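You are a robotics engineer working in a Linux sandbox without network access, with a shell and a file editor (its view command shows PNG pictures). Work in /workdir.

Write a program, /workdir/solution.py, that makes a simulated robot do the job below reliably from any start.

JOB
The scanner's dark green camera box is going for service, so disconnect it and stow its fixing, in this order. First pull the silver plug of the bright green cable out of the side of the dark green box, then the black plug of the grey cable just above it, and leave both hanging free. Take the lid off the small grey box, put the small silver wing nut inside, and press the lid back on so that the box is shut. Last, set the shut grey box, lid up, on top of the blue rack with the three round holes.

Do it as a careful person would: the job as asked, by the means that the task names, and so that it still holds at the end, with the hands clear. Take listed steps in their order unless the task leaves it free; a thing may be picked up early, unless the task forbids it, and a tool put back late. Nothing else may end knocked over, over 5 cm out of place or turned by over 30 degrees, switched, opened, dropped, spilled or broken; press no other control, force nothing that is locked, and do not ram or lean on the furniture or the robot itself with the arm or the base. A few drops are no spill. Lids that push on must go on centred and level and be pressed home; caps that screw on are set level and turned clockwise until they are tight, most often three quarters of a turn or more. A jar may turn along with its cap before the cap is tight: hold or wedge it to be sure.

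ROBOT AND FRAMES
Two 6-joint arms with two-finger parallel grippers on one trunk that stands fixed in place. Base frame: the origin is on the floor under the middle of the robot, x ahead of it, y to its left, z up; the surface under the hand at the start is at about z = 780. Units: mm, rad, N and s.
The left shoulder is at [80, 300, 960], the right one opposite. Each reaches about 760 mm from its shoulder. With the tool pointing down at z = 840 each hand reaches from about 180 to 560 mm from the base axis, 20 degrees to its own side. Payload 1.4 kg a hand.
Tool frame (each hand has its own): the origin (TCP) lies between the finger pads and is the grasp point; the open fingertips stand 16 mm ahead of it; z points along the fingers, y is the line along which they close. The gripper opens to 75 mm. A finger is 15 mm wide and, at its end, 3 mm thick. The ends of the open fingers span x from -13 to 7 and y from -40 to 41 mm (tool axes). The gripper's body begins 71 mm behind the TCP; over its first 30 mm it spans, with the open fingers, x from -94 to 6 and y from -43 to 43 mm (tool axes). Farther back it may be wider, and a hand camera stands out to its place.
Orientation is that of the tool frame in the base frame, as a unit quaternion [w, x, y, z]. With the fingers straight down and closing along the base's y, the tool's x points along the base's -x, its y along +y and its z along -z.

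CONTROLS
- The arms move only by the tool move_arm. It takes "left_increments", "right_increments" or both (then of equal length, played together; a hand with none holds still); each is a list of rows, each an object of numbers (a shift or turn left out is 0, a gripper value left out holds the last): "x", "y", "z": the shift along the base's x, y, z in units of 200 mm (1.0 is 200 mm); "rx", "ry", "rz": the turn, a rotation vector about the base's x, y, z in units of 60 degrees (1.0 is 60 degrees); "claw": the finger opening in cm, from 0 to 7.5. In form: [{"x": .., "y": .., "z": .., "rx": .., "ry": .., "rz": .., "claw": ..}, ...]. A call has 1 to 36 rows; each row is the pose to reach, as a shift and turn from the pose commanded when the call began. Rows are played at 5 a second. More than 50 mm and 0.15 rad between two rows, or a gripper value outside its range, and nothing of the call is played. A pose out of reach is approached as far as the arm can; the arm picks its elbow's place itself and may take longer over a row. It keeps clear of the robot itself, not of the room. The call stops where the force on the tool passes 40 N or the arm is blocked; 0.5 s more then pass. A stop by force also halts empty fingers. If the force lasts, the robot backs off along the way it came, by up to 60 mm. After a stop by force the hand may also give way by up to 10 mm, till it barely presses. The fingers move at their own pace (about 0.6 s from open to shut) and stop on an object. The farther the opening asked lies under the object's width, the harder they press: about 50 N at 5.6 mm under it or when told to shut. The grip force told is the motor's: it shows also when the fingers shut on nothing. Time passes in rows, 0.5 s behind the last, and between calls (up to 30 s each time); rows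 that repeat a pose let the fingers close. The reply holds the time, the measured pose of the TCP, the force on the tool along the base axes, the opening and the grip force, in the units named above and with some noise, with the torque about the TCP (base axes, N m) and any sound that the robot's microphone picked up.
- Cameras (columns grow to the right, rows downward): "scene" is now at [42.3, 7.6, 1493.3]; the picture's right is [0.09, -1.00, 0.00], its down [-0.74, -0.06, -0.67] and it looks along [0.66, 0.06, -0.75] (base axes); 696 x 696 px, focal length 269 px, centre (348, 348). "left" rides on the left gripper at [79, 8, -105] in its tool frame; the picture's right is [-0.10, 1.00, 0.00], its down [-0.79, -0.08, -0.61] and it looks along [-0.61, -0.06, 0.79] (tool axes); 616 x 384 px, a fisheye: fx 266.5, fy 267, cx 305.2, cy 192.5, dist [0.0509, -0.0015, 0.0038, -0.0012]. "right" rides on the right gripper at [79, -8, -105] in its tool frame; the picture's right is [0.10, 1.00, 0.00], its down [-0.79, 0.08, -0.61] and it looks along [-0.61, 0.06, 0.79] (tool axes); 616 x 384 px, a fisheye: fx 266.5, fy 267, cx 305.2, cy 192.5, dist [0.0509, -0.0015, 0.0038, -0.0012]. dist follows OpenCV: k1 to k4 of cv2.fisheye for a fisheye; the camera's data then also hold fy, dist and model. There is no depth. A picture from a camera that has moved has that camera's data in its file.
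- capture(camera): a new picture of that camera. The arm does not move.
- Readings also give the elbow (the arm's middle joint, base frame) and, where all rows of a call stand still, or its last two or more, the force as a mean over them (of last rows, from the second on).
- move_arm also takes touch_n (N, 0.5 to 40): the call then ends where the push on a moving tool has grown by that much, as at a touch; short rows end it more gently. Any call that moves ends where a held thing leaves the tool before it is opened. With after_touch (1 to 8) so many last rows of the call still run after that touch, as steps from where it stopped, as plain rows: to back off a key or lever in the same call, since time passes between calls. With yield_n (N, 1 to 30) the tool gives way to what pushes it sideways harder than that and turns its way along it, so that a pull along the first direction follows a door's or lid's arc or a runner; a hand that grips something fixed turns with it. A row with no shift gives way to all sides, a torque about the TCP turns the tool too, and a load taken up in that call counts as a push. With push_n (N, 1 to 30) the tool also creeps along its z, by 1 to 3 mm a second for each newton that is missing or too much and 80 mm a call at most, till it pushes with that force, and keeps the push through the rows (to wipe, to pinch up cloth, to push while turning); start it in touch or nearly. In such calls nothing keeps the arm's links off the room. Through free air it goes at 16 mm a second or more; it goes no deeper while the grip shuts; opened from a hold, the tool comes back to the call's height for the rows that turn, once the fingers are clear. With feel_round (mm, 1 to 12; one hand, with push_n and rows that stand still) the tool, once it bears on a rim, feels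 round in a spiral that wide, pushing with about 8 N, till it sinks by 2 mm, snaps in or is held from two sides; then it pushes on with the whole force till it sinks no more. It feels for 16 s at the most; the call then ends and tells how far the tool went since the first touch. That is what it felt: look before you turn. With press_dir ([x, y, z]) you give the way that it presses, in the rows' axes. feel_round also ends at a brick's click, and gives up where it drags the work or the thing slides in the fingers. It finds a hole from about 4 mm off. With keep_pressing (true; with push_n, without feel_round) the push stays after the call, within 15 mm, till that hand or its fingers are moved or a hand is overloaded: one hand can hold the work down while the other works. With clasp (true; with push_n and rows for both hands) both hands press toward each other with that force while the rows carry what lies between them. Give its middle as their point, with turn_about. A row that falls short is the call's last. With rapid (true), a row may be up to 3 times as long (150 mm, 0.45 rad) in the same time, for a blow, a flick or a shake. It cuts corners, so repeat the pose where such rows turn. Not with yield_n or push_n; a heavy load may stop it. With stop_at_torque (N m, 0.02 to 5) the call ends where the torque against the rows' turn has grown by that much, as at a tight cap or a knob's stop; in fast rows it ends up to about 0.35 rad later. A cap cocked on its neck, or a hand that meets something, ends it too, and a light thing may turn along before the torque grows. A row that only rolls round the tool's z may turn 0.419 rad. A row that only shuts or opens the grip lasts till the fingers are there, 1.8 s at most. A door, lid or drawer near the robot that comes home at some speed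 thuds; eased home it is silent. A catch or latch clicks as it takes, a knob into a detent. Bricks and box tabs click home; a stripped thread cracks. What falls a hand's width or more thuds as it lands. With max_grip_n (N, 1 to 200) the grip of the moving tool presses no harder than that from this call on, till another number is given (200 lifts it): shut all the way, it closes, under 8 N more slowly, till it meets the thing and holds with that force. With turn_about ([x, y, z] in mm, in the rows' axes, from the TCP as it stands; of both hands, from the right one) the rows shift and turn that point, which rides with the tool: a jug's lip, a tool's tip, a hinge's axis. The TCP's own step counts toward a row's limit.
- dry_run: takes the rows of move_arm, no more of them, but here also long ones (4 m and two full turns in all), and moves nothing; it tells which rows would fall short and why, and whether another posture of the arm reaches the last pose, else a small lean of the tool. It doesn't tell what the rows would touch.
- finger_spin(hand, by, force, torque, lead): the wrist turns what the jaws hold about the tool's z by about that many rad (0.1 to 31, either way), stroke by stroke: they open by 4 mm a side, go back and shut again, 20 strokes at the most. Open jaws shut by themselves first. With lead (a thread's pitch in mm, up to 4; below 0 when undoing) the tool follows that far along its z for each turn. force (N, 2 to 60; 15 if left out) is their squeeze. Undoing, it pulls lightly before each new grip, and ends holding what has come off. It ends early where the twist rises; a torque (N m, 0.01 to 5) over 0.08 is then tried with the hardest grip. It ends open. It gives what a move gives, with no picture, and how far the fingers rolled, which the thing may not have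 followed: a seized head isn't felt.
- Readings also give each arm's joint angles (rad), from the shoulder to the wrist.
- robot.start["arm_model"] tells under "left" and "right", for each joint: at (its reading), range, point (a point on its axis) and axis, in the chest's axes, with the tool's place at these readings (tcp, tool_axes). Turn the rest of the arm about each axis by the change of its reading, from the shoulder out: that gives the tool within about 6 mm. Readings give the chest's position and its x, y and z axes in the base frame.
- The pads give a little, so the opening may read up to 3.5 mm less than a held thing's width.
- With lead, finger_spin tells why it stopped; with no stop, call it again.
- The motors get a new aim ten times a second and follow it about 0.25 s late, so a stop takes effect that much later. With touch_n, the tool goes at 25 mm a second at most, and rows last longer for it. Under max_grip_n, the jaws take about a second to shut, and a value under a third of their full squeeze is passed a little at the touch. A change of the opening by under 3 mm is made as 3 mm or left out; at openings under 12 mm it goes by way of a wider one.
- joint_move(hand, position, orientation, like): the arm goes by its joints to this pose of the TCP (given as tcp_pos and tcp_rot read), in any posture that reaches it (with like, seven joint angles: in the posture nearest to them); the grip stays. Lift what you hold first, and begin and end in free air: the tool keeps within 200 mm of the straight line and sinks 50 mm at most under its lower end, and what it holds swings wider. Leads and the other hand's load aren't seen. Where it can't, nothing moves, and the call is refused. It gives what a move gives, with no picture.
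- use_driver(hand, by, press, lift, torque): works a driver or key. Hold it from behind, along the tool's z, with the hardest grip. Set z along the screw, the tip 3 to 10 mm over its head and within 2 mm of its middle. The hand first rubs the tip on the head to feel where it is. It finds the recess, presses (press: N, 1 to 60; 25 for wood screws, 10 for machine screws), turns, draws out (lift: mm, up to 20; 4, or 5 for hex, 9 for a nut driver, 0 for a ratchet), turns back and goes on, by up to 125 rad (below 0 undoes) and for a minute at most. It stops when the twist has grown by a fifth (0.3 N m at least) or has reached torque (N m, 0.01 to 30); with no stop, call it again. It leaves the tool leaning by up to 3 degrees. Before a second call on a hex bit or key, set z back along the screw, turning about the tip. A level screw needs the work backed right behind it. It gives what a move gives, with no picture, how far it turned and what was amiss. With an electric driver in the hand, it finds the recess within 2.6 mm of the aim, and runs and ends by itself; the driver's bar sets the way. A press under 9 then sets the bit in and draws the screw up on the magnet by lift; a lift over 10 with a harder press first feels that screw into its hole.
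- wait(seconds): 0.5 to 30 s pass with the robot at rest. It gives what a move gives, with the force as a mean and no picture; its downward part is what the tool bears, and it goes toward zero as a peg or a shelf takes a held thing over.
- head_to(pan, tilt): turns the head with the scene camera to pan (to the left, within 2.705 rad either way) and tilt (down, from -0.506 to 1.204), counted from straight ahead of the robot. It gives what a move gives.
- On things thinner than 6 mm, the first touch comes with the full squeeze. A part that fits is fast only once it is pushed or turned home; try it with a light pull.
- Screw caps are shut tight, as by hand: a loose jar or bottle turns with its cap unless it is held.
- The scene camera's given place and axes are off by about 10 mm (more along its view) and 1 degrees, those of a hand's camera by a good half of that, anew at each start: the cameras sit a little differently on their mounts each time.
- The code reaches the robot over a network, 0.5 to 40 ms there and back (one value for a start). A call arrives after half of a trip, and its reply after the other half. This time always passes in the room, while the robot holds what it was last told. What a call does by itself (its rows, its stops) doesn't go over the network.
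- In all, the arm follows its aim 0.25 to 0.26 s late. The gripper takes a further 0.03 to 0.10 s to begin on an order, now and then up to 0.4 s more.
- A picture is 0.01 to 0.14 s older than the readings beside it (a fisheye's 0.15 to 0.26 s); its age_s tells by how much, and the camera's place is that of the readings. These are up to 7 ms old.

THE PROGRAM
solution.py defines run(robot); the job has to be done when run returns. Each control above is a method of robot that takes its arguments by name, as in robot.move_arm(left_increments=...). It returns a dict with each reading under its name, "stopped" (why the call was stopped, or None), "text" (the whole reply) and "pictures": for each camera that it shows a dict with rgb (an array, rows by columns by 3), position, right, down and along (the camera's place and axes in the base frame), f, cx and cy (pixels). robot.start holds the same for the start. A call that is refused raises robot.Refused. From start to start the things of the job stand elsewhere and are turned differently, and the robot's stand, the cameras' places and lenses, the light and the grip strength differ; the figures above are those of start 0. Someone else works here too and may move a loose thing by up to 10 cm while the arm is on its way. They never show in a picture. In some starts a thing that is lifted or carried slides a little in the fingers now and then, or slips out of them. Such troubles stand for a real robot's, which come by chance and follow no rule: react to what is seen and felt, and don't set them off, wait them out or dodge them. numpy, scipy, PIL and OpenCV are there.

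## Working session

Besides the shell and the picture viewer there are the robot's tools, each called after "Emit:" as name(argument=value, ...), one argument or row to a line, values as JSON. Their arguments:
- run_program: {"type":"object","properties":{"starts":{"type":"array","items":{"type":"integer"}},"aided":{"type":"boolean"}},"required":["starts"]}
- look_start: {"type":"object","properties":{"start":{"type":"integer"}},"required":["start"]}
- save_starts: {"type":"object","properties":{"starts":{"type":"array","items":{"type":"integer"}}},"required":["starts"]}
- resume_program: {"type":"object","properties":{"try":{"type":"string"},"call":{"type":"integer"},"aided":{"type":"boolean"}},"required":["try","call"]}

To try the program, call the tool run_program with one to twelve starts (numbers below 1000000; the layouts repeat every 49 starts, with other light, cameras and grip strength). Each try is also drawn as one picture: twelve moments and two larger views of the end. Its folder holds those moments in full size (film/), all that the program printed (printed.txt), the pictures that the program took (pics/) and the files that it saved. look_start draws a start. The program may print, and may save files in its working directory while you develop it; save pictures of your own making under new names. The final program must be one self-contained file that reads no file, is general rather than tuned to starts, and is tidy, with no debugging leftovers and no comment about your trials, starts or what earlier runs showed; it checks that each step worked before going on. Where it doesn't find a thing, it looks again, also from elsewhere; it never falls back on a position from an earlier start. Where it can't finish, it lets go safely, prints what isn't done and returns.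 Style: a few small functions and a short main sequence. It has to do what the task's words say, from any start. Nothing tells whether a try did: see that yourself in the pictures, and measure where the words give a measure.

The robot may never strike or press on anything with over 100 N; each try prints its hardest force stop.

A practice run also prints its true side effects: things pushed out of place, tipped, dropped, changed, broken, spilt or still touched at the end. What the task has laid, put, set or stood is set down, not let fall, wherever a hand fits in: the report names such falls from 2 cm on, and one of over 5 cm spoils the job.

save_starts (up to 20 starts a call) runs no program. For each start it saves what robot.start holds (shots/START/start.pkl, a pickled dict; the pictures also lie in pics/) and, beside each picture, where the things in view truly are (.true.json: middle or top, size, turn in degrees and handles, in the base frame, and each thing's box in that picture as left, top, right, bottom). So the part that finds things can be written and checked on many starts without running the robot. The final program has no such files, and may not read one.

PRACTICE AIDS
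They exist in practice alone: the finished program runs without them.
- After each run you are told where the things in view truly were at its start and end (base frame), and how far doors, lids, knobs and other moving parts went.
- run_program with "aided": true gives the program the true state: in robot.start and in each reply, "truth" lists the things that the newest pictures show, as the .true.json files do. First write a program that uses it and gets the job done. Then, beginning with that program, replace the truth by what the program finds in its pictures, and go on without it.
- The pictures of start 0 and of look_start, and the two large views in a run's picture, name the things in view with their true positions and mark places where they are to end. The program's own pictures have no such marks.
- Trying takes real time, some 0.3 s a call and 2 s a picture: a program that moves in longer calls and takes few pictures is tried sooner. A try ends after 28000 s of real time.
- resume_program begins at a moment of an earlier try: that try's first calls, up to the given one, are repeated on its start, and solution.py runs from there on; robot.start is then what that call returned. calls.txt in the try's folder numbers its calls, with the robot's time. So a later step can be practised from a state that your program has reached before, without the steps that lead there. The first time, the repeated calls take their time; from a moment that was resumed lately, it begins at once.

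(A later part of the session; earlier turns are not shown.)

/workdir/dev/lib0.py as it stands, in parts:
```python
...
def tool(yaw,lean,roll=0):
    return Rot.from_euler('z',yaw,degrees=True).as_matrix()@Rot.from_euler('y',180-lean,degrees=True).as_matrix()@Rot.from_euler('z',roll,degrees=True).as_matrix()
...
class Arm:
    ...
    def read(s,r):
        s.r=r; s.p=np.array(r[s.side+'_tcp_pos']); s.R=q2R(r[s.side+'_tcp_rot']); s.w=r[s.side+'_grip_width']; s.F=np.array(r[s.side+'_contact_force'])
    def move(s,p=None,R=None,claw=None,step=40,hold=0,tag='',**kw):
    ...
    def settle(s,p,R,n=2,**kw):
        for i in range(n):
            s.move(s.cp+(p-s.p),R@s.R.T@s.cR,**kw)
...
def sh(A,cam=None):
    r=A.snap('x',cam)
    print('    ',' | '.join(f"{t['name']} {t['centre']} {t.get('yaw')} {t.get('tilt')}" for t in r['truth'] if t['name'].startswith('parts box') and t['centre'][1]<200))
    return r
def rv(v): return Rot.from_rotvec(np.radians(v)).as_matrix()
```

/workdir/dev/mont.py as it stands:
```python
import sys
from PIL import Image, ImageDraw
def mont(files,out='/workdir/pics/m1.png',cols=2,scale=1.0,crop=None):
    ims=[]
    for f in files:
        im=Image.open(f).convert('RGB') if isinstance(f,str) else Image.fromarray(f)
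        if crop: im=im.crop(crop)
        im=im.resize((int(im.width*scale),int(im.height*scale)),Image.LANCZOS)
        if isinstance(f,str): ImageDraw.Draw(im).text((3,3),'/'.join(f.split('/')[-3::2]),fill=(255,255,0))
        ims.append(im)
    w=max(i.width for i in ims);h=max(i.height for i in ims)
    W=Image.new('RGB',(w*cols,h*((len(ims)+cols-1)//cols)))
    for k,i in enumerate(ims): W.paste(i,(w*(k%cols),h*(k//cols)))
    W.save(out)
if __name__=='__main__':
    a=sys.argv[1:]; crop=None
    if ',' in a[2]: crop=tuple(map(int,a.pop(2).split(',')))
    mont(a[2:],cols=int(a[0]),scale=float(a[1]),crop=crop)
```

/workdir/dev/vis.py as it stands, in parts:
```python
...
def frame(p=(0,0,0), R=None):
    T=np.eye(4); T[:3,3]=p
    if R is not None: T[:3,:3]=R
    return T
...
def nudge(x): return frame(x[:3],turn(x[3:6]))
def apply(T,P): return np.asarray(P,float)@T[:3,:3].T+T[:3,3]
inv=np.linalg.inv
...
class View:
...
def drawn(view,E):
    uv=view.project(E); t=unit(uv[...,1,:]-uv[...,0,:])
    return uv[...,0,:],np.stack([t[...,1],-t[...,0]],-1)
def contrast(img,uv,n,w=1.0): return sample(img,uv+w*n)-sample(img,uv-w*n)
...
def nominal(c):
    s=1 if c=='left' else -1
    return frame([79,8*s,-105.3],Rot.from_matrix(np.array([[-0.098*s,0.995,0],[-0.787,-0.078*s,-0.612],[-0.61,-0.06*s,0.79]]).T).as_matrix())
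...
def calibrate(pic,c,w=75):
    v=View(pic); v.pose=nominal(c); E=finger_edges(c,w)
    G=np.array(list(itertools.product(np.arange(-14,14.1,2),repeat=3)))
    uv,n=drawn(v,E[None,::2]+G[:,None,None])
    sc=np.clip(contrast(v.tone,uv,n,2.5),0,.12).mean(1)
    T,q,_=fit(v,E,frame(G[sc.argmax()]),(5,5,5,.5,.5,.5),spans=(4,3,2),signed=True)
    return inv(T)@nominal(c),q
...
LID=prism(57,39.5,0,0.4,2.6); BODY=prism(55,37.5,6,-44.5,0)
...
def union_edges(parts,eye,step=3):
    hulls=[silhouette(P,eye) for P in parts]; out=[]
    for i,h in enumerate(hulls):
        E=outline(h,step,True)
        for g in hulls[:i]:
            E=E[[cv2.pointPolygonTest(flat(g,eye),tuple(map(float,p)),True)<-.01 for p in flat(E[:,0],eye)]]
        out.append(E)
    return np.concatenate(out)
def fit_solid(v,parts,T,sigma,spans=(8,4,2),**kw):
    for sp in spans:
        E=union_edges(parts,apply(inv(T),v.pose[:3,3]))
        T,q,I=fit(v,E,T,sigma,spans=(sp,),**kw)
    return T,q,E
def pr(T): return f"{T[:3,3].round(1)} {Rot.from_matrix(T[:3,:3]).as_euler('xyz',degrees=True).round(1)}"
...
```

View /workdir/pics/m1.png

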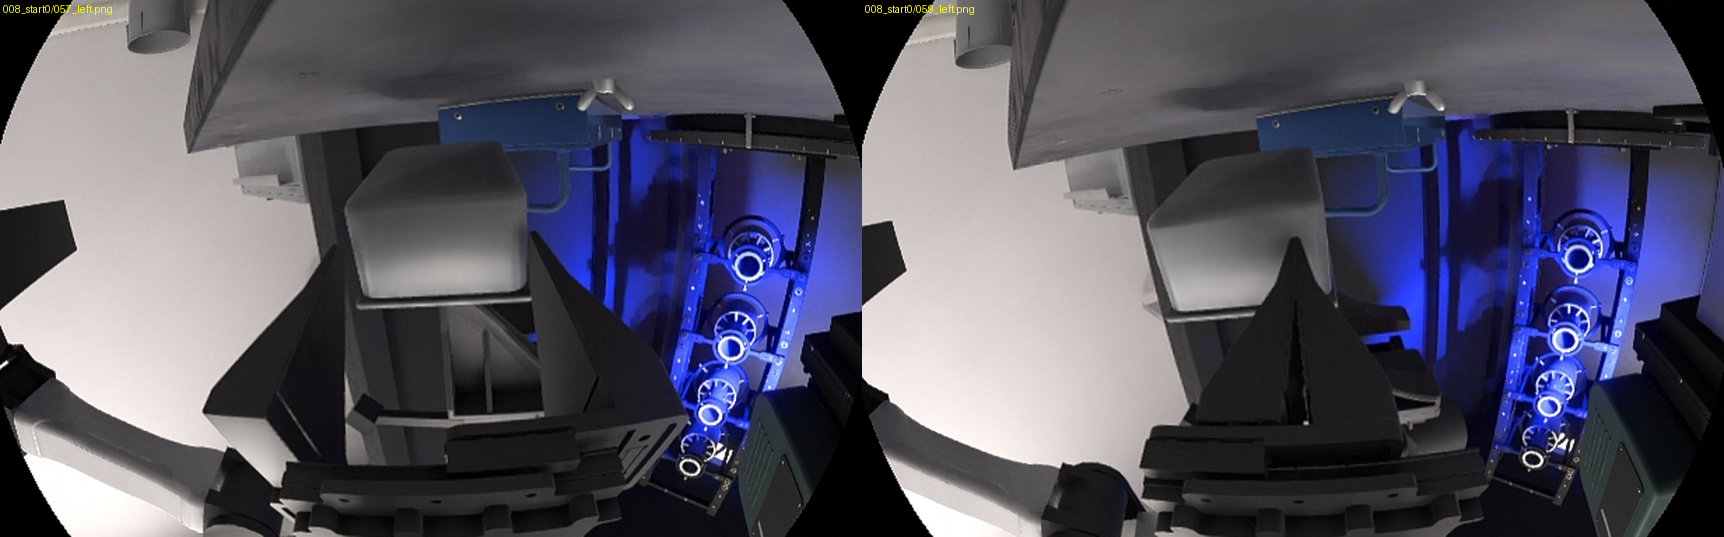

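```bash
cd /workdir; grep -n "" runs/006_start0/calls.txt | sed -n 23,40p; cat > dev/e7.py <<'E'
def run(robot):
    A=Arm(robot,'right'); L=Arm(robot,'left')
    A.cp=np.array([390,-20,851.]); A.cR=tool(45,0); L.cp=np.array([358.8,8.2,808.3]); L.cR=tool(-45,45,90)
    u=np.array([-.707,.707,0]); pa=A.p.copy(); Ra=tool(45,0); Rl=L.R.copy()
    for i in range(5):
        L.move(L.cp-u*6+[0,0,-1],Rl@L.R.T@L.cR,hold=2); A.read(L.r)
        d=pa-A.p; d[2]=0
        A.move(A.cp+d,Ra@A.R.T@A.cR,hold=2); L.read(A.r); print('      ',L.p,A.r['left_mean force'],A.r['right_mean force'],A.r['right_ft_torque'])
    sh(L); sh(A)
    for i in range(10):
        A.move(A.cp+[0,0,4],hold=2); L.move(L.cp+[0,0,-4],hold=2); print('      ',L.p,L.r['left_mean force'],L.r['right_mean force'])
        if i%2: sh(L)
E
cat dev/lib0.py dev/e7.py > solution.py
```

```text
23:23 21.5 s move_arm
24:24 23.2 s move_arm
25:25 23.3 s capture
26:26 26.4 s move_arm
27:27 28.2 s move_arm
28:28 28.2 s capture
29:29 28.3 s capture
30:30 29.4 s move_arm
31:31 30.6 s move_arm
32:32 31.7 s move_arm
33:33 32.9 s move_arm
34:34 34.0 s move_arm
35:35 35.2 s move_arm
36:36 36.3 s move_arm
37:37 36.4 s capture
38:38 36.4 s capture
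39:39 37.6 s move_arm
40:40 38.5 s move_arm
```

Emit:
resume_program(
  try="006_start0",
  call=38,
  aided=true,
)

```text
start 0: the program ran to its end; ended at 71 s after 37 calls; force stops 1, the hardest at 40 N; side effects: grey box/cap is still touched; grey box is still touched; picture: runs/009_start0/film.png
truly, at the start (base frame, mm): data plug middle [650.0, 276.0, 1226.0], turned -120.0 degrees; trigger plug middle [659.0, 281.0, 1268.0], turned -120.0 degrees; parts box middle [460.0, -152.0, 802.0], turned -90.0 degrees; wing nut middle [542.0, -19.0, 790.0], turned 50.0 degrees; blue component rack middle [733.0, -178.0, 830.0], turned 160.0 degrees; parts box lid middle [460.0, 298.0, 835.0], turned -90.0 degrees; parts box middle [460.0, 298.0, 802.0], turned -90.0 degrees; parts box lid middle [460.0, -152.0, 835.0], turned -90.0 degrees; black scanner lead middle [762.0, 497.0, 937.0]; black link cable middle [707.0, 439.0, 1161.0]; green data cable middle [654.0, 341.0, 1241.0]; camera box data socket middle [679.0, 259.0, 1226.0], slid to -0.0 (shut 0.0, open 0.0)
truly, at the end (base frame, mm): data plug middle [650.0, 276.0, 1226.0], turned -120.0 degrees; trigger plug middle [659.0, 281.0, 1268.0], turned -120.0 degrees; parts box middle [402.0, -36.0, 840.0], turned -45.0 degrees; wing nut middle [542.0, -19.0, 790.0], turned 50.0 degrees; blue component rack middle [733.0, -178.0, 830.0], turned 160.0 degrees; parts box lid middle [401.0, -36.0, 873.0], turned -45.0 degrees; parts box middle [460.0, 298.0, 802.0], turned -90.0 degrees; parts box lid middle [460.0, 298.0, 835.0], turned -90.0 degrees
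truly, parts that move: camera box data socket slides from 0 (shut) to 0 (open) mm: -0 at the start, -0 to -0 on the way, -0 at the end

 left t 57.1 cmd [380.  -13.  787.3] err [-16.1  19.6   0.8] [4.1 0.1 1.7] F [-9.   7.2 14.1] w 0.0 0.0 None [] []
       [363.9   6.6 788.1] [-10.23, 7.37, 14.32] [-0.19, -3.21, -2.42]
     parts box [405.0, -41.0, 813.0] -45.0 2 | parts box lid [405.0, -40.0, 845.0] -45.0 2
 right t 58.3 cmd [3.69e+02 6.00e-01 8.71e+02] err [ 28.5 -27.3  -2.6] [-4.8 -5.9 -0.1] F [-1.4 -4.1 -2.8] w 49.1 50.0 None [] []
 left t 59.5 cmd [380.  -13.  783.3] err [-14.7  17.7   4.4] [ 3.6 -0.6  1.9] F [-10.8   6.9  14.3] w 0.0 0.1 None [] []
       [365.3   4.7 787.7] [-10.79, 7.35, 15.17] [-0.57, -3.36, -2.3]
 right t 60.6 cmd [3.69e+02 6.00e-01 8.75e+02] err [ 27.9 -25.8  -1.6] [-4.6 -5.7 -0.1] F [ 0.  -1.9 -1.9] w 49.1 49.8 None [] []
 left t 61.8 cmd [380.  -13.  779.3] err [-13.3  16.1   8.1] [ 3.  -1.5  2.1] F [-10.9   6.8  15.6] w 0.0 0.0 None [] []
       [366.7   3.1 787.4] [-10.42, 7.36, 15.29] [2.28, -0.78, -1.28]
     parts box [404.0, -39.0, 822.0] -45.0 1 | parts box lid [404.0, -38.0, 855.0] -45.0 1
 right t 63.0 cmd [3.69e+02 6.00e-01 8.79e+02] err [ 26.9 -24.5  -0.8] [-4.4 -5.8 -0. ] F [-0.9 -2.5 -1.7] w 49.1 49.5 None [] []
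 left t 64.1 cmd [380.  -13.  775.3] err [-11.5  13.7  11.7] [ 2.5 -2.3  2.2] F [-12.3   7.5  15.8] w 0.0 0.0 None [] []
       [3.685e+02 7.000e-01 7.870e+02] [-11.68, 8.58, 16.2] [1.36, -1.26, -1.24]
 right t 65.3 cmd [3.69e+02 6.00e-01 8.83e+02] err [ 26.8 -24.7  -1.5] [-4.5 -5.7  0. ] F [-1.6 -3.5 -2.1] w 49.1 49.6 None [] []
 left t 66.4 cmd [380.  -13.  771.3] err [-10.1  12.3  15.4] [ 1.9 -2.9  2.1] F [-13.8   9.   16.8] w 0.0 0.0 None [] []
       [ 3.699e+02 -7.000e-01  7.867e+02] [-12.62, 9.33, 16.71] [-1.24, -3.54, -1.75]
     parts box [403.0, -37.0, 831.0] -45.0 1 | parts box lid [402.0, -37.0, 864.0] -45.0 1
 right t 67.6 cmd [3.69e+02 6.00e-01 8.87e+02] err [ 26.6 -25.1  -2. ] [-4.5 -5.7  0.1] F [-2.2 -2.8 -2.2] w 49.1 49.7 None [] []
 left t 68.8 cmd [380.  -13.  767.3] err [-8.4 10.5 19. ] [ 1.3 -3.7  2.2] F [-13.    9.9  17.3] w 0.0 0.1 None [] []
       [371.6  -2.5 786.3] [-12.81, 9.27, 17.06] [-1.4, -3.35, -2.39]
 right t 69.9 cmd [3.69e+02 6.00e-01 8.91e+02] err [ 26.4 -23.5   0.6] [-3.9 -5.5  0.1] F [-0.8 -2.5 -1.3] w 49.1 50.4 None [] []
 left t 71.0 cmd [380.  -13.  763.3] err [-6.2  8.1 22.5] [ 0.2 -4.5  2.2] F [-13.2  10.4  17.2] w 0.0 0.0 None [] []
       [373.8  -4.9 785.8] [-14.38, 11.14, 18.06] [-0.83, -2.45, -1.46]
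     parts box [402.0, -36.0, 840.0] -45.0 1 | parts box lid [401.0, -36.0, 873.0] -45.0 1
```

```bash
cd /workdir; d=$(ls -d runs/* | tail -1); head -36 $d/printed.txt | tail -27| cut -c1-140; python3 dev/mont.py 3 1 $(ls $d/pics/*_left.png | tail -6)
```

```text
 left t 44.5 cmd [375.8  -8.8 804.3] err [-14.7  16.8 -15.5] [3.9 2.2 0.8] F [-9.1  7.5  7.6] w 0.0 38.2 None [] []
 right t 45.6 cmd [378.8  -7.6 851. ] err [ 19.  -18.3   3.7] [-3.  -4.4  0.1] F [ 5.8 -0.2  3.3] w 49.3 49.8 None [] []
       [361.2   8.  788.8] [-8.95, 8.02, 7.81] [6.37, 0.94, 2.68] [-0.12, -0.13, 0.07]
 left t 46.6 cmd [380.  -13.  803.3] err [-16.8  19.4 -10.8] [4.6 1.3 0.9] F [ 0.1 -0.1  0.4] w 0.0 0.1 stopped in row 3 (left hand): the fo
 right t 47.8 cmd [3.69e+02 6.00e-01 8.51e+02] err [ 30.8 -27.4   3.8] [-5.  -6.6 -0. ] F [4.  1.3 0.6] w 49.3 49.8 None [] []
       [361.8   8.6 789.5] [-0.46, 0.13, 1.95] [4.27, 0.48, 1.6] [-0.05, -0.14, 0.04]
     parts box [407.0, -41.0, 804.0] -45.0 2 | parts box lid [406.0, -40.0, 837.0] -45.0 2
     parts box [407.0, -41.0, 804.0] -45.0 2 | parts box lid [406.0, -40.0, 837.0] -45.0 2
 right t 49.0 cmd [3.69e+02 6.00e-01 8.55e+02] err [ 30.6 -27.6   0.2] [-5.  -6.5 -0. ] F [6.7 3.7 0.6] w 49.3 49.5 None [] []
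 left t 50.2 cmd [380.  -13.  799.3] err [-18.   21.7 -10. ] [5.2 2.1 1.1] F [-3.5  2.9  7.4] w 0.0 0.1 None [] []
       [362.    8.7 789.3] [-3.41, 3.03, 6.93] [6.75, 2.52, 0.42]
 right t 51.3 cmd [3.69e+02 6.00e-01 8.59e+02] err [ 30.  -28.5  -2. ] [-5.2 -6.5  0. ] F [-0.2 -2.7 -2.1] w 49.3 50.4 None [] []
 left t 52.5 cmd [380.  -13.  795.3] err [-17.6  21.5  -6.2] [5.1 1.7 1.2] F [-5.6  4.8 10.2] w 0.0 0.1 None [] []
       [362.4   8.5 789.1] [-6.12, 4.7, 11.07] [0.31, -2.93, -1.76]
     parts box [406.0, -41.0, 806.0] -45.0 2 | parts box lid [406.0, -40.0, 839.0] -45.0 2
 right t 53.7 cmd [3.69e+02 6.00e-01 8.63e+02] err [ 29.5 -28.7  -3.3] [-5.2 -6.4  0. ] F [-0.5 -3.5 -2.3] w 49.3 49.7 None [] []
 left t 54.8 cmd [380.  -13.  791.3] err [-17.5  21.1  -2.6] [4.7 0.8 1.5] F [-8.2  5.7 12.2] w 0.0 0.1 None [] []
       [362.5   8.1 788.7] [-8.41, 6.16, 12.95] [-0.02, -2.94, -2.08]
 right t 56.0 cmd [3.69e+02 6.00e-01 8.67e+02] err [ 29.2 -28.2  -3.7] [-5.2 -6.1 -0.1] F [-0.6 -3.7 -2.2] w 49.1 49.8 None [] []
 left t 57.1 cmd [380.  -13.  787.3] err [-16.1  19.6   0.8] [4.1 0.1 1.7] F [-9.   7.2 14.1] w 0.0 0.0 None [] []
       [363.9   6.6 788.1] [-10.23, 7.37, 14.32] [-0.19, -3.21, -2.42]
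     parts box [405.0, -41.0, 813.0] -45.0 2 | parts box lid [405.0, -40.0, 845.0] -45.0 2
 right t 58.3 cmd [3.69e+02 6.00e-01 8.71e+02] err [ 28.5 -27.3  -2.6] [-4.8 -5.9 -0.1] F [-1.4 -4.1 -2.8] w 49.1 50.0 None [] []
 left t 59.5 cmd [380.  -13.  783.3] err [-14.7  17.7   4.4] [ 3.6 -0.6  1.9] F [-10.8   6.9  14.3] w 0.0 0.1 None [] []
       [365.3   4.7 787.7] [-10.79, 7.35, 15.17] [-0.57, -3.36, -2.3]
 right t 60.6 cmd [3.69e+02 6.00e-01 8.75e+02] err [ 27.9 -25.8  -1.6] [-4.6 -5.7 -0.1] F [ 0.  -1.9 -1.9] w 49.1 49.8 None [] []
 left t 61.8 cmd [380.  -13.  779.3] err [-13.3  16.1   8.1] [ 3.  -1.5  2.1] F [-10.9   6.8  15.6] w 0.0 0.0 None [] []
```

View /workdir/pics/m1.png

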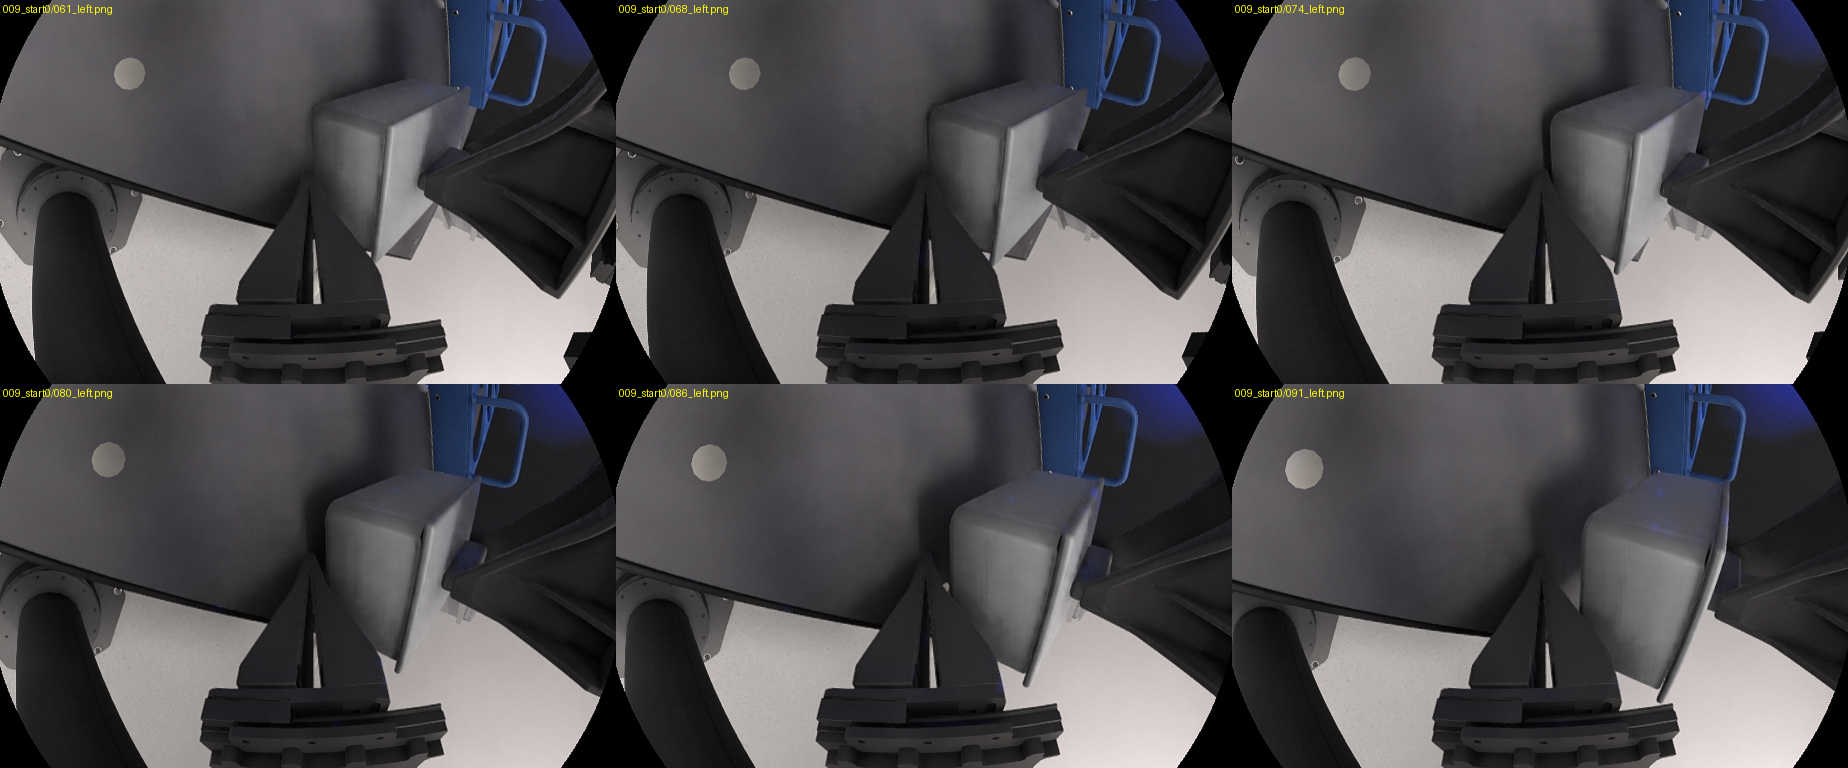

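```bash
cd /workdir; cat > dev/e8.py <<'E'
def run(robot):
    A=Arm(robot,'right'); L=Arm(robot,'left')
    A.move(A.cp+[0,0,-8])
    u=np.array([.707,-.707,0]); R=tool(-45,50); c=np.array([422.5,-102,812])
    L.move(L.cp+[0,0,30]); L.move([330,100,900],tool(-40,40),claw=50)
    L.move(c-u*45+[0,0,10],R,step=20); sh(L)
    L.move(c+u*4,R,step=6); L.settle(c+u*4,R,n=1); sh(L); sh(A)
    for f in (6,15,30,50):
        L.move(claw=0,max_grip_n=f,hold=6); sh(L)
E
cat dev/lib0.py dev/e8.py > solution.py
```

```text
(no output)
```

Emit:
resume_program(
  try="004_start0",
  call=6,
  aided=true,
)

```text
start 0: the program ran to its end; ended at 26 s after 17 calls; force stops 0; side effects: grey box is still touched; grey box/cap is still touched; picture: runs/010_start0/film.png
truly, at the start (base frame, mm): data plug middle [650.0, 276.0, 1226.0], turned -120.0 degrees; trigger plug middle [659.0, 281.0, 1268.0], turned -120.0 degrees; parts box middle [460.0, -152.0, 802.0], turned -90.0 degrees; wing nut middle [542.0, -19.0, 790.0], turned 50.0 degrees; blue component rack middle [733.0, -178.0, 830.0], turned 160.0 degrees; parts box lid middle [460.0, 298.0, 835.0], turned -90.0 degrees; parts box middle [460.0, 298.0, 802.0], turned -90.0 degrees; parts box lid middle [460.0, -152.0, 835.0], turned -90.0 degrees; black scanner lead middle [762.0, 497.0, 937.0]; black link cable middle [707.0, 439.0, 1161.0]; green data cable middle [654.0, 341.0, 1241.0]; camera box data socket middle [679.0, 259.0, 1226.0], slid to -0.0 (shut 0.0, open 0.0)
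truly, at the end (base frame, mm): data plug middle [650.0, 276.0, 1226.0], turned -120.0 degrees; trigger plug middle [659.0, 281.0, 1268.0], turned -120.0 degrees; parts box middle [465.0, -165.0, 803.0], turned -90.0 degrees; wing nut middle [542.0, -19.0, 790.0], turned 50.0 degrees; blue component rack middle [733.0, -178.0, 830.0], turned 160.0 degrees; parts box lid middle [465.0, -164.0, 836.0], turned -90.0 degrees; parts box middle [460.0, 298.0, 802.0], turned -90.0 degrees
truly, parts that move: camera box data socket slides from 0 (shut) to 0 (open) mm: -0 at the start, -0 to -0 on the way, -0 at the end
 right t 6.3 cmd [ 460.4 -151.4  845.7] err [ 0.2 -0.1  7.4] [ 0.  -0.1 -0. ] F [8.9 2.8 6.6] w 49.3 50.0 None [] []
 left t 7.0 cmd [396.4 297.4 915.8] err [-1.8 -0.9 -4.2] [ 0.1  0.9 -0.1] F [ 0.9  0.3 -1.5] w 75.0 0.0 None [] []
 left t 9.2 cmd [330. 100. 900.] err [-0.4  1.  -0.8] [-0.1  0.4  0.2] F [ 4.1 -1.  -0.4] w 49.9 0.2 None [] []
 left t 11.7 cmd [390.7 -70.2 822. ] err [-1.5  4.1  0.8] [ 0.1 -0.  -0.1] F [-3.7  5.   2.4] w 49.9 0.0 None [] []
     parts box [460.0, -158.0, 802.0] -90.0 0 | parts box lid [460.0, -158.0, 835.0] -90.0 0
 left t 14.1 cmd [ 425.3 -104.8  812. ] err [-1.2  1.   3.5] [-0.3 -0.5  0.2] F [-4.3  4.8  0.4] w 49.9 0.4 None [] []
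 left t 14.9 cmd [ 426.6 -105.9  808.5] err [-1.4  1.8  1.4] [ 0.1 -0.3  0.3] F [-6.7  6.9  2.7] w 49.9 0.3 None [] []
     parts box [460.0, -158.0, 802.0] -90.0 0 | parts box lid [460.0, -158.0, 835.0] -90.0 0
     parts box [460.0, -158.0, 802.0] -90.0 0 | parts box lid [460.0, -158.0, 835.0] -90.0 0
 left t 20.1 cmd [ 426.6 -105.9  808.5] err [-7.2 11.3 -7.4] [2.7 1.8 0.6] F [-3.2  3.1  1.6] w 0.0 34.9 None [] []
     parts box [465.0, -165.0, 803.0] -90.0 1 | parts box lid [464.0, -164.0, 836.0] -90.0 1
 left t 22.1 cmd [ 426.6 -105.9  808.5] err [-7.2 11.3 -7.4] [2.6 1.7 0.5] F [-2.7  3.4  1.8] w 0.0 34.3 None [] []
     parts box [465.0, -165.0, 803.0] -90.0 1 | parts box lid [464.0, -164.0, 836.0] -90.0 1
 left t 24.1 cmd [ 426.6 -105.9  808.5] err [-7.2 11.3 -7.4] [2.6 1.7 0.5] F [-2.4  3.2  2.2] w 0.0 34.3 None [] []
     parts box [465.0, -165.0, 803.0] -90.0 1 | parts box lid [465.0, -164.0, 836.0] -90.0 1
 left t 26.1 cmd [ 426.6 -105.9  808.5] err [-7.1 11.2 -7.4] [2.6 1.7 0.5] F [-2.6  4.1  2.6] w 0.0 34.3 None [] []
     parts box [465.0, -165.0, 803.0] -90.0 1 | parts box lid [465.0, -164.0, 836.0] -90.0 1
```

```bash
cd /workdir; d=$(ls -d runs/* | tail -1); python3 dev/mont.py 3 1 $(ls $d/pics/*_left.png | tail -6|head -5) $(ls $d/pics/*_right.png | tail -1)
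```

```text
(no output)
```

View /workdir/pics/m1.png

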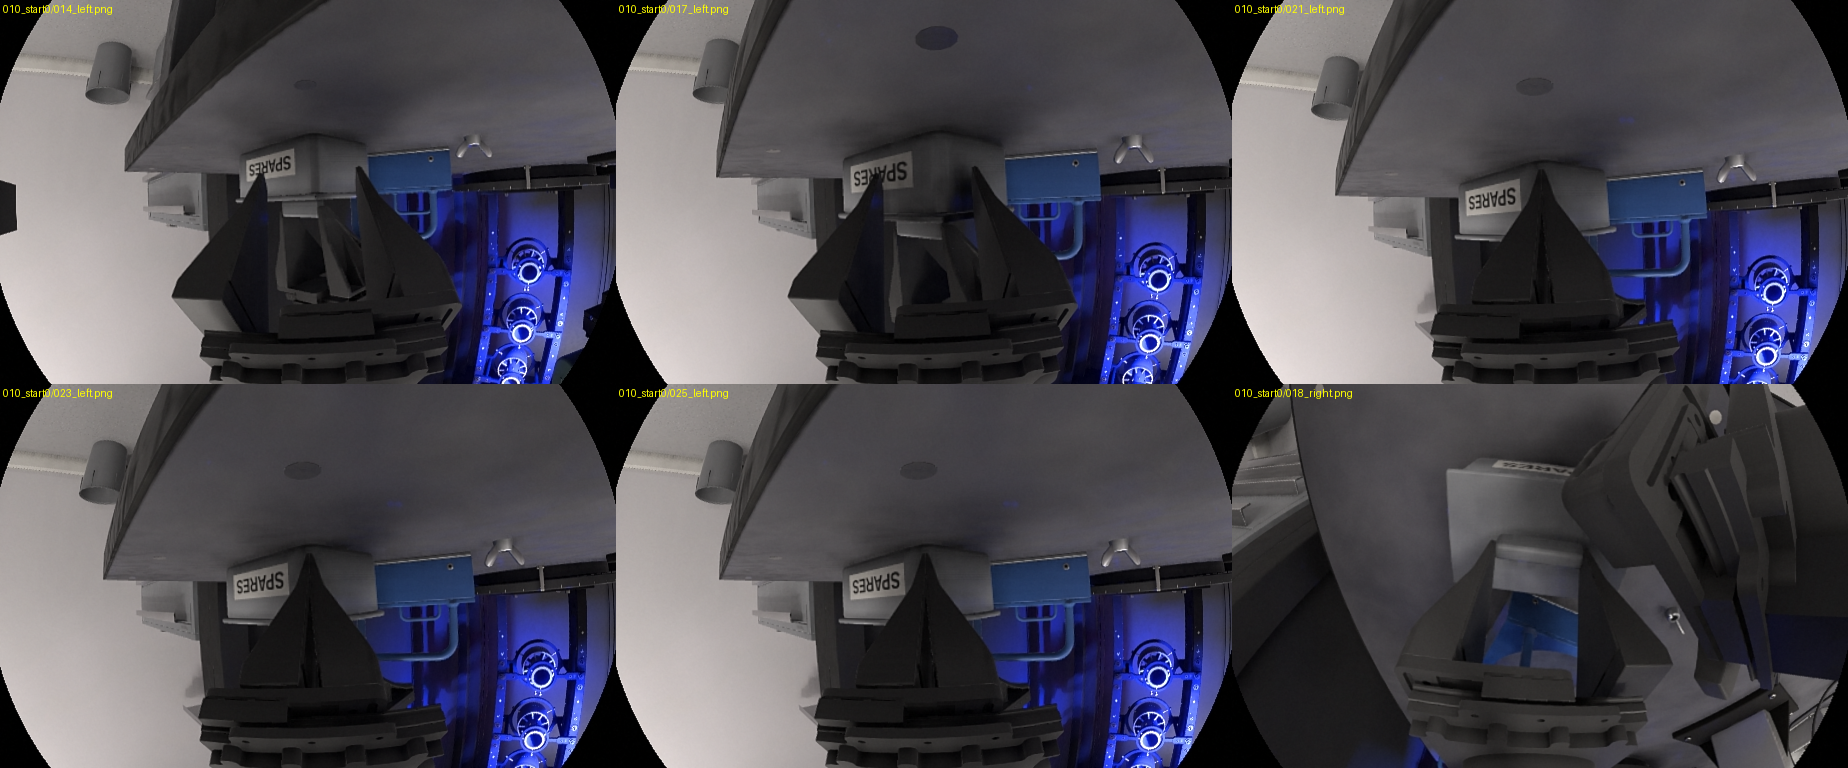

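```bash
cd /workdir; cat > dev/e9.py <<'E'
def run(robot):
    A=Arm(robot,'right'); L=Arm(robot,'left')
    u=np.array([.707,-.707,0])
    L.move(L.cp-u*60+[0,0,25],claw=75)
    A.move(A.cp+[0,0,-15]); 
    for i in range(8):
        A.move(A.cp+[0,0,-2],rv([5,0,0])@A.cR,hold=2); print(A.r['right_ft_torque']); sh(L)
    for i in range(4):
        A.move(A.cp+[0,10,0],hold=2); print(A.r['right_ft_torque']); sh(L)
E
cat dev/lib0.py dev/e9.py > solution.py
```

```text
(no output)
```

Emit:
resume_program(
  try="010_start0",
  call=11,
  aided=true,
)

```text
start 0: the program ran to its end; ended at 28 s after 26 calls; force stops 0; side effects: grey box/cap is still touched; picture: runs/011_start0/film.png
truly, at the start (base frame, mm): data plug middle [650.0, 276.0, 1226.0], turned -120.0 degrees; trigger plug middle [659.0, 281.0, 1268.0], turned -120.0 degrees; parts box middle [460.0, -152.0, 802.0], turned -90.0 degrees; wing nut middle [542.0, -19.0, 790.0], turned 50.0 degrees; blue component rack middle [733.0, -178.0, 830.0], turned 160.0 degrees; parts box lid middle [460.0, 298.0, 835.0], turned -90.0 degrees; parts box middle [460.0, 298.0, 802.0], turned -90.0 degrees; parts box lid middle [460.0, -152.0, 835.0], turned -90.0 degrees; black scanner lead middle [762.0, 497.0, 937.0]; black link cable middle [707.0, 439.0, 1161.0]; green data cable middle [654.0, 341.0, 1241.0]; camera box data socket middle [679.0, 259.0, 1226.0], slid to -0.0 (shut 0.0, open 0.0)
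truly, at the end (base frame, mm): data plug middle [650.0, 276.0, 1226.0], turned -120.0 degrees; trigger plug middle [659.0, 281.0, 1268.0], turned -120.0 degrees; parts box middle [475.0, -73.0, 830.0], turned -92.0 degrees; wing nut middle [542.0, -19.0, 790.0], turned 50.0 degrees; blue component rack middle [733.0, -178.0, 830.0], turned 160.0 degrees; parts box lid middle [474.0, -93.0, 857.0], turned -92.0 degrees; parts box lid middle [460.0, 298.0, 835.0], turned -90.0 degrees; parts box middle [460.0, 298.0, 802.0], turned -90.0 degrees
truly, parts that move: camera box data socket slides from 0 (shut) to 0 (open) mm: -0 at the start, -0 to -0 on the way, -0 at the end
.1 49.1 None [] []
[-0.89, 0.03, -0.04]
     parts box [460.0, -160.0, 806.0] -90.0 4 | parts box lid [460.0, -162.0, 839.0] -90.0 4
 right t 17.0 cmd [ 460.4 -151.3  831.8] err [  0.8 -12.2  27.3] [-3.9 -1.6 -0.1] F [ 1.6  0.2 15.2] w 48.8 48.6 None [] []
[-1.16, 0.07, 0.03]
     parts box [460.0, -161.0, 810.0] -90.0 8 | parts box lid [460.0, -166.0, 842.0] -90.0 8
 right t 18.2 cmd [ 460.4 -151.3  829.8] err [  1.7 -16.8  32.2] [-4.5 -1.6 -0.8] F [-0.1 -2.9 17.9] w 48.8 48.3 None [] []
[-1.22, 0.14, 0.02]
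     parts box [461.0, -163.0, 813.0] -91.0 12 | parts box lid [461.0, -170.0, 845.0] -91.0 12
 right t 19.4 cmd [ 460.4 -151.3  827.8] err [  3.5 -11.9  30.8] [-3.2 -1.6 -1.3] F [-0.9 -2.5 16. ] w 49.9 49.7 None [] []
[-1.15, 0.19, -0.02]
     parts box [463.0, -157.0, 812.0] -92.0 10 | parts box lid [463.0, -163.0, 844.0] -92.0 10
 right t 20.6 cmd [ 460.4 -151.3  825.8] err [ 6.6 -6.4 38.6] [-0.2 -1.8 -1.7] F [-2.6 -3.7 17.7] w 50.2 50.0 None [] []
[-1.04, 0.19, -0.04]
     parts box [467.0, -144.0, 819.0] -93.0 18 | parts box lid [466.0, -155.0, 850.0] -93.0 18
 right t 21.8 cmd [ 460.4 -151.3  823.8] err [ 9.8  3.9 45. ] [ 3.  -2.3 -1.6] F [-1.  -2.8 16.8] w 50.2 49.9 None [] []
[-0.75, 0.21, -0.01]
     parts box [471.0, -125.0, 825.0] -93.0 27 | parts box lid [470.0, -140.0, 854.0] -93.0 27
 right t 23.0 cmd [ 460.4 -151.3  821.8] err [12.4  9.  49.2] [ 5.6 -2.5 -1.1] F [-1.5 -2.2 16.4] w 50.2 50.1 None [] []
[-0.5, 0.08, -0.02]
     parts box [474.0, -113.0, 830.0] -93.0 35 | parts box lid [473.0, -132.0, 857.0] -93.0 35
 right t 24.2 cmd [ 460.4 -141.3  821.8] err [13.5  6.2 49.5] [ 6.  -2.5 -1.2] F [-1.2 -3.7 17. ] w 50.2 50.5 None [] []
[-0.53, 0.15, -0.02]
     parts box [475.0, -106.0, 830.0] -93.0 35 | parts box lid [474.0, -125.0, 857.0] -93.0 35
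 right t 25.4 cmd [ 460.4 -131.3  821.8] err [13.2  6.8 49.9] [ 6.1 -2.4 -1.1] F [-1.  -3.6 15.9] w 50.2 50.3 None [] []
[-0.49, 0.15, -0.01]
     parts box [476.0, -96.0, 830.0] -93.0 35 | parts box lid [475.0, -115.0, 857.0] -93.0 36
 right t 26.6 cmd [ 460.4 -121.3  821.8] err [13.1  8.3 50.1] [ 6.4 -2.3 -1.1] F [-3.2 -2.6 15.6] w 50.2 49.3 None [] []
[-0.47, 0.1, -0.01]
     parts box [476.0, -84.0, 830.0] -93.0 36 | parts box lid [475.0, -103.0, 857.0] -93.0 36
 right t 27.8 cmd [ 460.4 -111.3  821.8] err [12.3  9.  50.5] [ 6.6 -2.2 -0.6] F [-2.9 -3.4 14.9] w 50.2 50.3 None [] []
[-0.43, 0.13, 0.0]
     parts box [475.0, -73.0, 830.0] -92.0 36 | parts box lid [474.0, -93.0, 857.0] -92.0 36
```

```bash
cd /workdir; d=$(ls -d runs/* | tail -1); head -20 $d/printed.txt | cut -c1-150; python3 dev/mont.py 4 1.5 160,40,460,260 $(ls $d/pics/*_left.png | tail -12| sed -n '2p;5p;8p;12p')
```

```text
 left t 12.7 cmd [347.  -24.  847.8] err [ 4.1 -6.4  0.5] [-0.2 -0.3 -0.2] F [ 3.7 -3.8 -1.9] w 75.0 0.0 None [] []
 right t 13.5 cmd [ 460.4 -151.3  837.8] err [ 0.  -0.2 14. ] [ 0.1 -0.3 -0. ] F [ 8.9  2.4 10.9] w 49.3 50.0 None [] []
 right t 14.6 cmd [ 460.4 -151.3  835.8] err [ 0.2 -4.  17.5] [-2.6 -1.1  0.1] F [ 2.3  1.6 11.7] w 49.3 49.8 None [] []
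[-0.72, 0.16, -0.02]
     parts box [460.0, -158.0, 804.0] -90.0 2 | parts box lid [460.0, -159.0, 837.0] -90.0 2
 right t 15.8 cmd [ 460.4 -151.3  833.8] err [ 0.5 -8.3 21.6] [-3.1 -1.5  0.1] F [ 0.4  0.6 13.4] w 49.1 49.1 None [] []
[-0.89, 0.03, -0.04]
     parts box [460.0, -160.0, 806.0] -90.0 4 | parts box lid [460.0, -162.0, 839.0] -90.0 4
 right t 17.0 cmd [ 460.4 -151.3  831.8] err [  0.8 -12.2  27.3] [-3.9 -1.6 -0.1] F [ 1.6  0.2 15.2] w 48.8 48.6 None [] []
[-1.16, 0.07, 0.03]
     parts box [460.0, -161.0, 810.0] -90.0 8 | parts box lid [460.0, -166.0, 842.0] -90.0 8
 right t 18.2 cmd [ 460.4 -151.3  829.8] err [  1.7 -16.8  32.2] [-4.5 -1.6 -0.8] F [-0.1 -2.9 17.9] w 48.8 48.3 None [] []
[-1.22, 0.14, 0.02]
     parts box [461.0, -163.0, 813.0] -91.0 12 | parts box lid [461.0, -170.0, 845.0] -91.0 12
 right t 19.4 cmd [ 460.4 -151.3  827.8] err [  3.5 -11.9  30.8] [-3.2 -1.6 -1.3] F [-0.9 -2.5 16. ] w 49.9 49.7 None [] []
[-1.15, 0.19, -0.02]
     parts box [463.0, -157.0, 812.0] -92.0 10 | parts box lid [463.0, -163.0, 844.0] -92.0 10
 right t 20.6 cmd [ 460.4 -151.3  825.8] err [ 6.6 -6.4 38.6] [-0.2 -1.8 -1.7] F [-2.6 -3.7 17.7] w 50.2 50.0 None [] []
[-1.04, 0.19, -0.04]
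     parts box [467.0, -144.0, 819.0] -93.0 18 | parts box lid [466.0, -155.0, 850.0] -93.0 18
```

View /workdir/pics/m1.png

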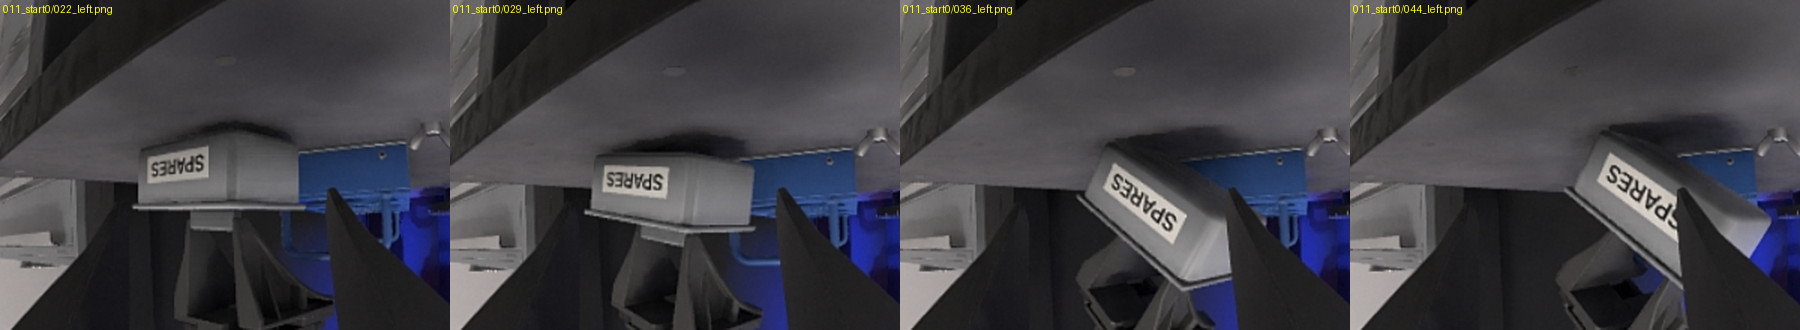

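```bash
cd /workdir; cat >> dev/vis.py <<'E'
def grid(*spec):
    return np.array(list(itertools.product(*[np.arange(-r,r+1e-6,s) if r else [0.] for r,s in spec])))
def search(v,E,T,G,w=2.5,cap=.12,signed=False,img=None):
    G=np.c_[G,np.zeros((len(G),6-G.shape[1]))]
    R=Rot.from_rotvec(G[:,3:],degrees=True).as_matrix()
    uv,n=drawn(v,apply(T,np.einsum('gij,nkj->gnki',R,E)+G[:,None,None,:3]))
    c=contrast(v.tone if img is None else img,uv,n,w); c=c if signed else np.abs(c)
    sc=np.clip(c,0,cap).mean(1)/cap
    return T@nudge(G[sc.argmax()]),sc.max()
E
cat > dev/e6.py <<'E'
import sys; sys.path.insert(0,'/workdir/dev')
from vis import *
s0=pickle.load(open('/workdir/shots/0/start.pkl','rb'))
C={c:calibrate(s0['pictures'][c],c)[0] for c in('left','right')}
def run(robot):
    A=Arm(robot,'right'); L=Arm(robot,'left')
    T=frame([419.2,-30.1,867.6],Rot.from_euler('xyz',[4.9,20.1,-44.3],degrees=True).as_matrix())
    def look(T):
        v=View(sh(L)['pictures']['left']); tp=v.pose@inv(nominal('left')); v.pose=tp@C['left']
        T,sc=search(v,union_edges([BODY,LID],apply(inv(T),v.pose[:3,3]),6),T,grid((8,1),(8,1),(8,1)),w=1.5)
        T,q,E=fit_solid(v,[BODY,LID],T,(3,3,3,1,1,1),spans=(4,3,2))
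        print('  tool in box',pr(inv(T)@tp@frame(R=tool(0,90).T)),round(q,2),'tips',apply(inv(T)@tp,[[0,37.5,16],[0,-37.5,16]]).round(1).tolist()); return T
    for x,y,a in ((-66,42,-10),(-58,42,-10),(-48,41,-10),(-46,37,-10),(-43,34,-9),(-43,35,-7),(-45,36,-5),(-47,36.5,-3),(-48,37,-2),(-48,37.5,-1),(-48,37.5,0),(-45,37.5,0)):
        G=T@frame([x,y,-28],tool(a,85))@frame([0,-37.5,-16])
        L.settle(G[:3,3],G[:3,:3],n=1,hold=2); T=look(T); print('   A',L.r['right_tcp_pos'])
E
cat dev/lib0.py dev/e6.py > solution.py
```

```text
(no output)
```

Emit:
resume_program(
  try="007_start0",
  call=28,
  aided=true,
)

```text
start 0: the program ran to its end; ended at 43 s after 24 calls; force stops 0; side effects: grey box is still touched; grey box/cap is still touched; picture: runs/012_start0/film.png
truly, at the start (base frame, mm): data plug middle [650.0, 276.0, 1226.0], turned -120.0 degrees; trigger plug middle [659.0, 281.0, 1268.0], turned -120.0 degrees; parts box middle [460.0, -152.0, 802.0], turned -90.0 degrees; wing nut middle [542.0, -19.0, 790.0], turned 50.0 degrees; blue component rack middle [733.0, -178.0, 830.0], turned 160.0 degrees; parts box lid middle [460.0, 298.0, 835.0], turned -90.0 degrees; parts box middle [460.0, 298.0, 802.0], turned -90.0 degrees; parts box lid middle [460.0, -152.0, 835.0], turned -90.0 degrees; black scanner lead middle [762.0, 497.0, 937.0]; black link cable middle [707.0, 439.0, 1161.0]; green data cable middle [654.0, 341.0, 1241.0]; camera box data socket middle [679.0, 259.0, 1226.0], slid to -0.0 (shut 0.0, open 0.0)
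truly, at the end (base frame, mm): data plug middle [650.0, 276.0, 1226.0], turned -120.0 degrees; trigger plug middle [659.0, 281.0, 1268.0], turned -120.0 degrees; parts box middle [427.0, -53.0, 847.0], turned -44.0 degrees; wing nut middle [542.0, -19.0, 790.0], turned 50.0 degrees; blue component rack middle [733.0, -178.0, 830.0], turned 160.0 degrees; parts box lid middle [432.0, -58.0, 879.0], turned -44.0 degrees; parts box lid middle [460.0, 298.0, 835.0], turned -90.0 degrees; parts box middle [460.0, 298.0, 802.0], turned -90.0 degrees
truly, parts that move: camera box data socket slides from 0 (shut) to 0 (open) mm: -0 at the start, -0 to -0 on the way, -0 at the end
4  5.  -9.7] 0.83 tips [[-44.5, 37.5, -24.6], [-57.2, -36.4, -25.1]]
   A [418.2, -29.8, 904.6]
 left t 33.7 cmd [363.3  15.8 853.9] err [9.6 0.7 9.9] [-1.1 -1.8  0.3] F [0.4 2.6 3.3] w 75.0 0.0 None [] []
     parts box [414.0, -32.0, 851.0] -43.0 16 | parts box lid [420.0, -39.0, 883.0] -43.0 16
  tool in box [-69.9   3.9 -25.7] [ 0.4  4.3 -7.4] 0.85 tips [[-49.3, 39.0, -26.7], [-59.0, -35.4, -27.2]]
   A [420.4, -32.7, 903.9]
 left t 35.3 cmd [363.9   8.8 851. ] err [10.   2.3 10.6] [-1.3 -2.3  0.7] F [-1.9  4.6  3.9] w 75.0 0.1 None [] []
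     parts box [418.0, -37.0, 850.0] -42.0 15 | parts box lid [423.0, -44.0, 882.0] -42.0 15
  tool in box [-72.7   3.6 -26.7] [ 0.3  5.2 -5.3] 0.88 tips [[-53.3, 39.5, -27.9], [-60.3, -35.2, -28.3]]
   A [422.8, -36.6, 903.0]
 left t 37.0 cmd [3.660e+02 7.000e-01 8.488e+02] err [11.2  4.2  9.3] [-1.  -2.3  1.3] F [-1.1  4.4  3.6] w 75.0 0.2 None [] []
     parts box [420.0, -42.0, 848.0] -43.0 14 | parts box lid [425.0, -48.0, 880.0] -43.0 14
  tool in box [-71.2   2.  -27.3] [ 0.1  5.6 -1.7] 0.79 tips [[-54.2, 39.0, -28.8], [-56.3, -35.9, -28.9]]
   A [424.8, -40.5, 900.5]
 left t 38.5 cmd [368.1  -4.8 847.2] err [12.   5.6  8.8] [-0.6 -2.5  1.8] F [-1.7  5.   4.7] w 75.0 0.2 None [] []
     parts box [423.0, -46.0, 848.0] -44.0 14 | parts box lid [428.0, -52.0, 879.0] -44.0 14
  tool in box [-70.5   2.  -27.7] [ 0.6  5.8 -0.8] 0.87 tips [[-53.9, 39.3, -28.9], [-55.1, -35.7, -29.7]]
   A [427.1, -43.8, 900.1]
 left t 40.0 cmd [370.7 -10.5 846.7] err [11.7  7.9  7.9] [-0.4 -2.4  2.1] F [-1.   6.1  3.9] w 75.0 0.0 None [] []
     parts box [424.0, -48.0, 847.0] -44.0 13 | parts box lid [429.0, -54.0, 879.0] -44.0 13
  tool in box [-69.4   1.8 -28.1] [ 0.2  5.8 -0.5] 0.86 tips [[-53.1, 39.1, -29.6], [-53.8, -35.8, -29.8]]
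   A [428.3, -45.8, 899.8]
 left t 41.5 cmd [373.  -16.2 846.6] err [11.8 10.5  5.6] [ 0.3 -2.   2.4] F [-2.6  7.3  3.6] w 75.0 0.3 None [] []
     parts box [425.0, -49.0, 847.0] -44.0 13 | parts box lid [430.0, -55.0, 879.0] -44.0 13
  tool in box [-65.4   1.  -29. ] [-0.1  6.2  0.6] 0.81 tips [[-49.9, 38.6, -30.8], [-49.1, -36.3, -30.6]]
   A [428.5, -46.5, 899.6]
 left t 43.1 cmd [375.5 -20.8 847.7] err [11.9 11.4  3.6] [ 0.6 -1.6  2.9] F [-1.4  6.2  3.6] w 75.0 0.2 None [] []
     parts box [427.0, -53.0, 847.0] -44.0 12 | parts box lid [432.0, -58.0, 879.0] -44.0 12
  tool in box [-64.7   1.  -29. ] [0.1 6.3 0.7] 0.82 tips [[-49.2, 38.7, -30.7], [-48.3, -36.3, -30.8]]
   A [430.2, -49.3, 899.2]
```

```bash
cd /workdir; d=$(ls -d runs/* | tail -1); tail -1 $d/calls.txt; grep "tool in" $d/printed.txt | head -6; python3 dev/mont.py 4 1.9 190,70,430,250 $(ls $d/pics/*_left.png | tail -8)
```

```text
52 43.1 s capture
  tool in box [-86.4   7.5 -26.8] [-0.   5.1 -8.6] 0.71 tips [[-65.0, 42.2, -28.2], [-76.3, -31.9, -28.2]]
  tool in box [-78.9   5.4 -22.2] [ 0.3  5.4 -9.1] 0.71 tips [[-57.3, 39.9, -23.5], [-69.1, -34.1, -23.9]]
  tool in box [-73.4   6.2 -27.7] [ -0.2   6.9 -11.4] 0.77 tips [[-50.5, 39.8, -29.8], [-65.3, -33.7, -29.5]]
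  tool in box [-66.9   7.5 -22. ] [ 0.4  4.3 -9.3] 0.84 tips [[-45.1, 41.9, -22.9], [-57.3, -32.1, -23.4]]
  tool in box [-66.6   3.2 -23.4] [ 0.4  5.  -9.7] 0.83 tips [[-44.5, 37.5, -24.6], [-57.2, -36.4, -25.1]]
  tool in box [-69.9   3.9 -25.7] [ 0.4  4.3 -7.4] 0.85 tips [[-49.3, 39.0, -26.7], [-59.0, -35.4, -27.2]]
```

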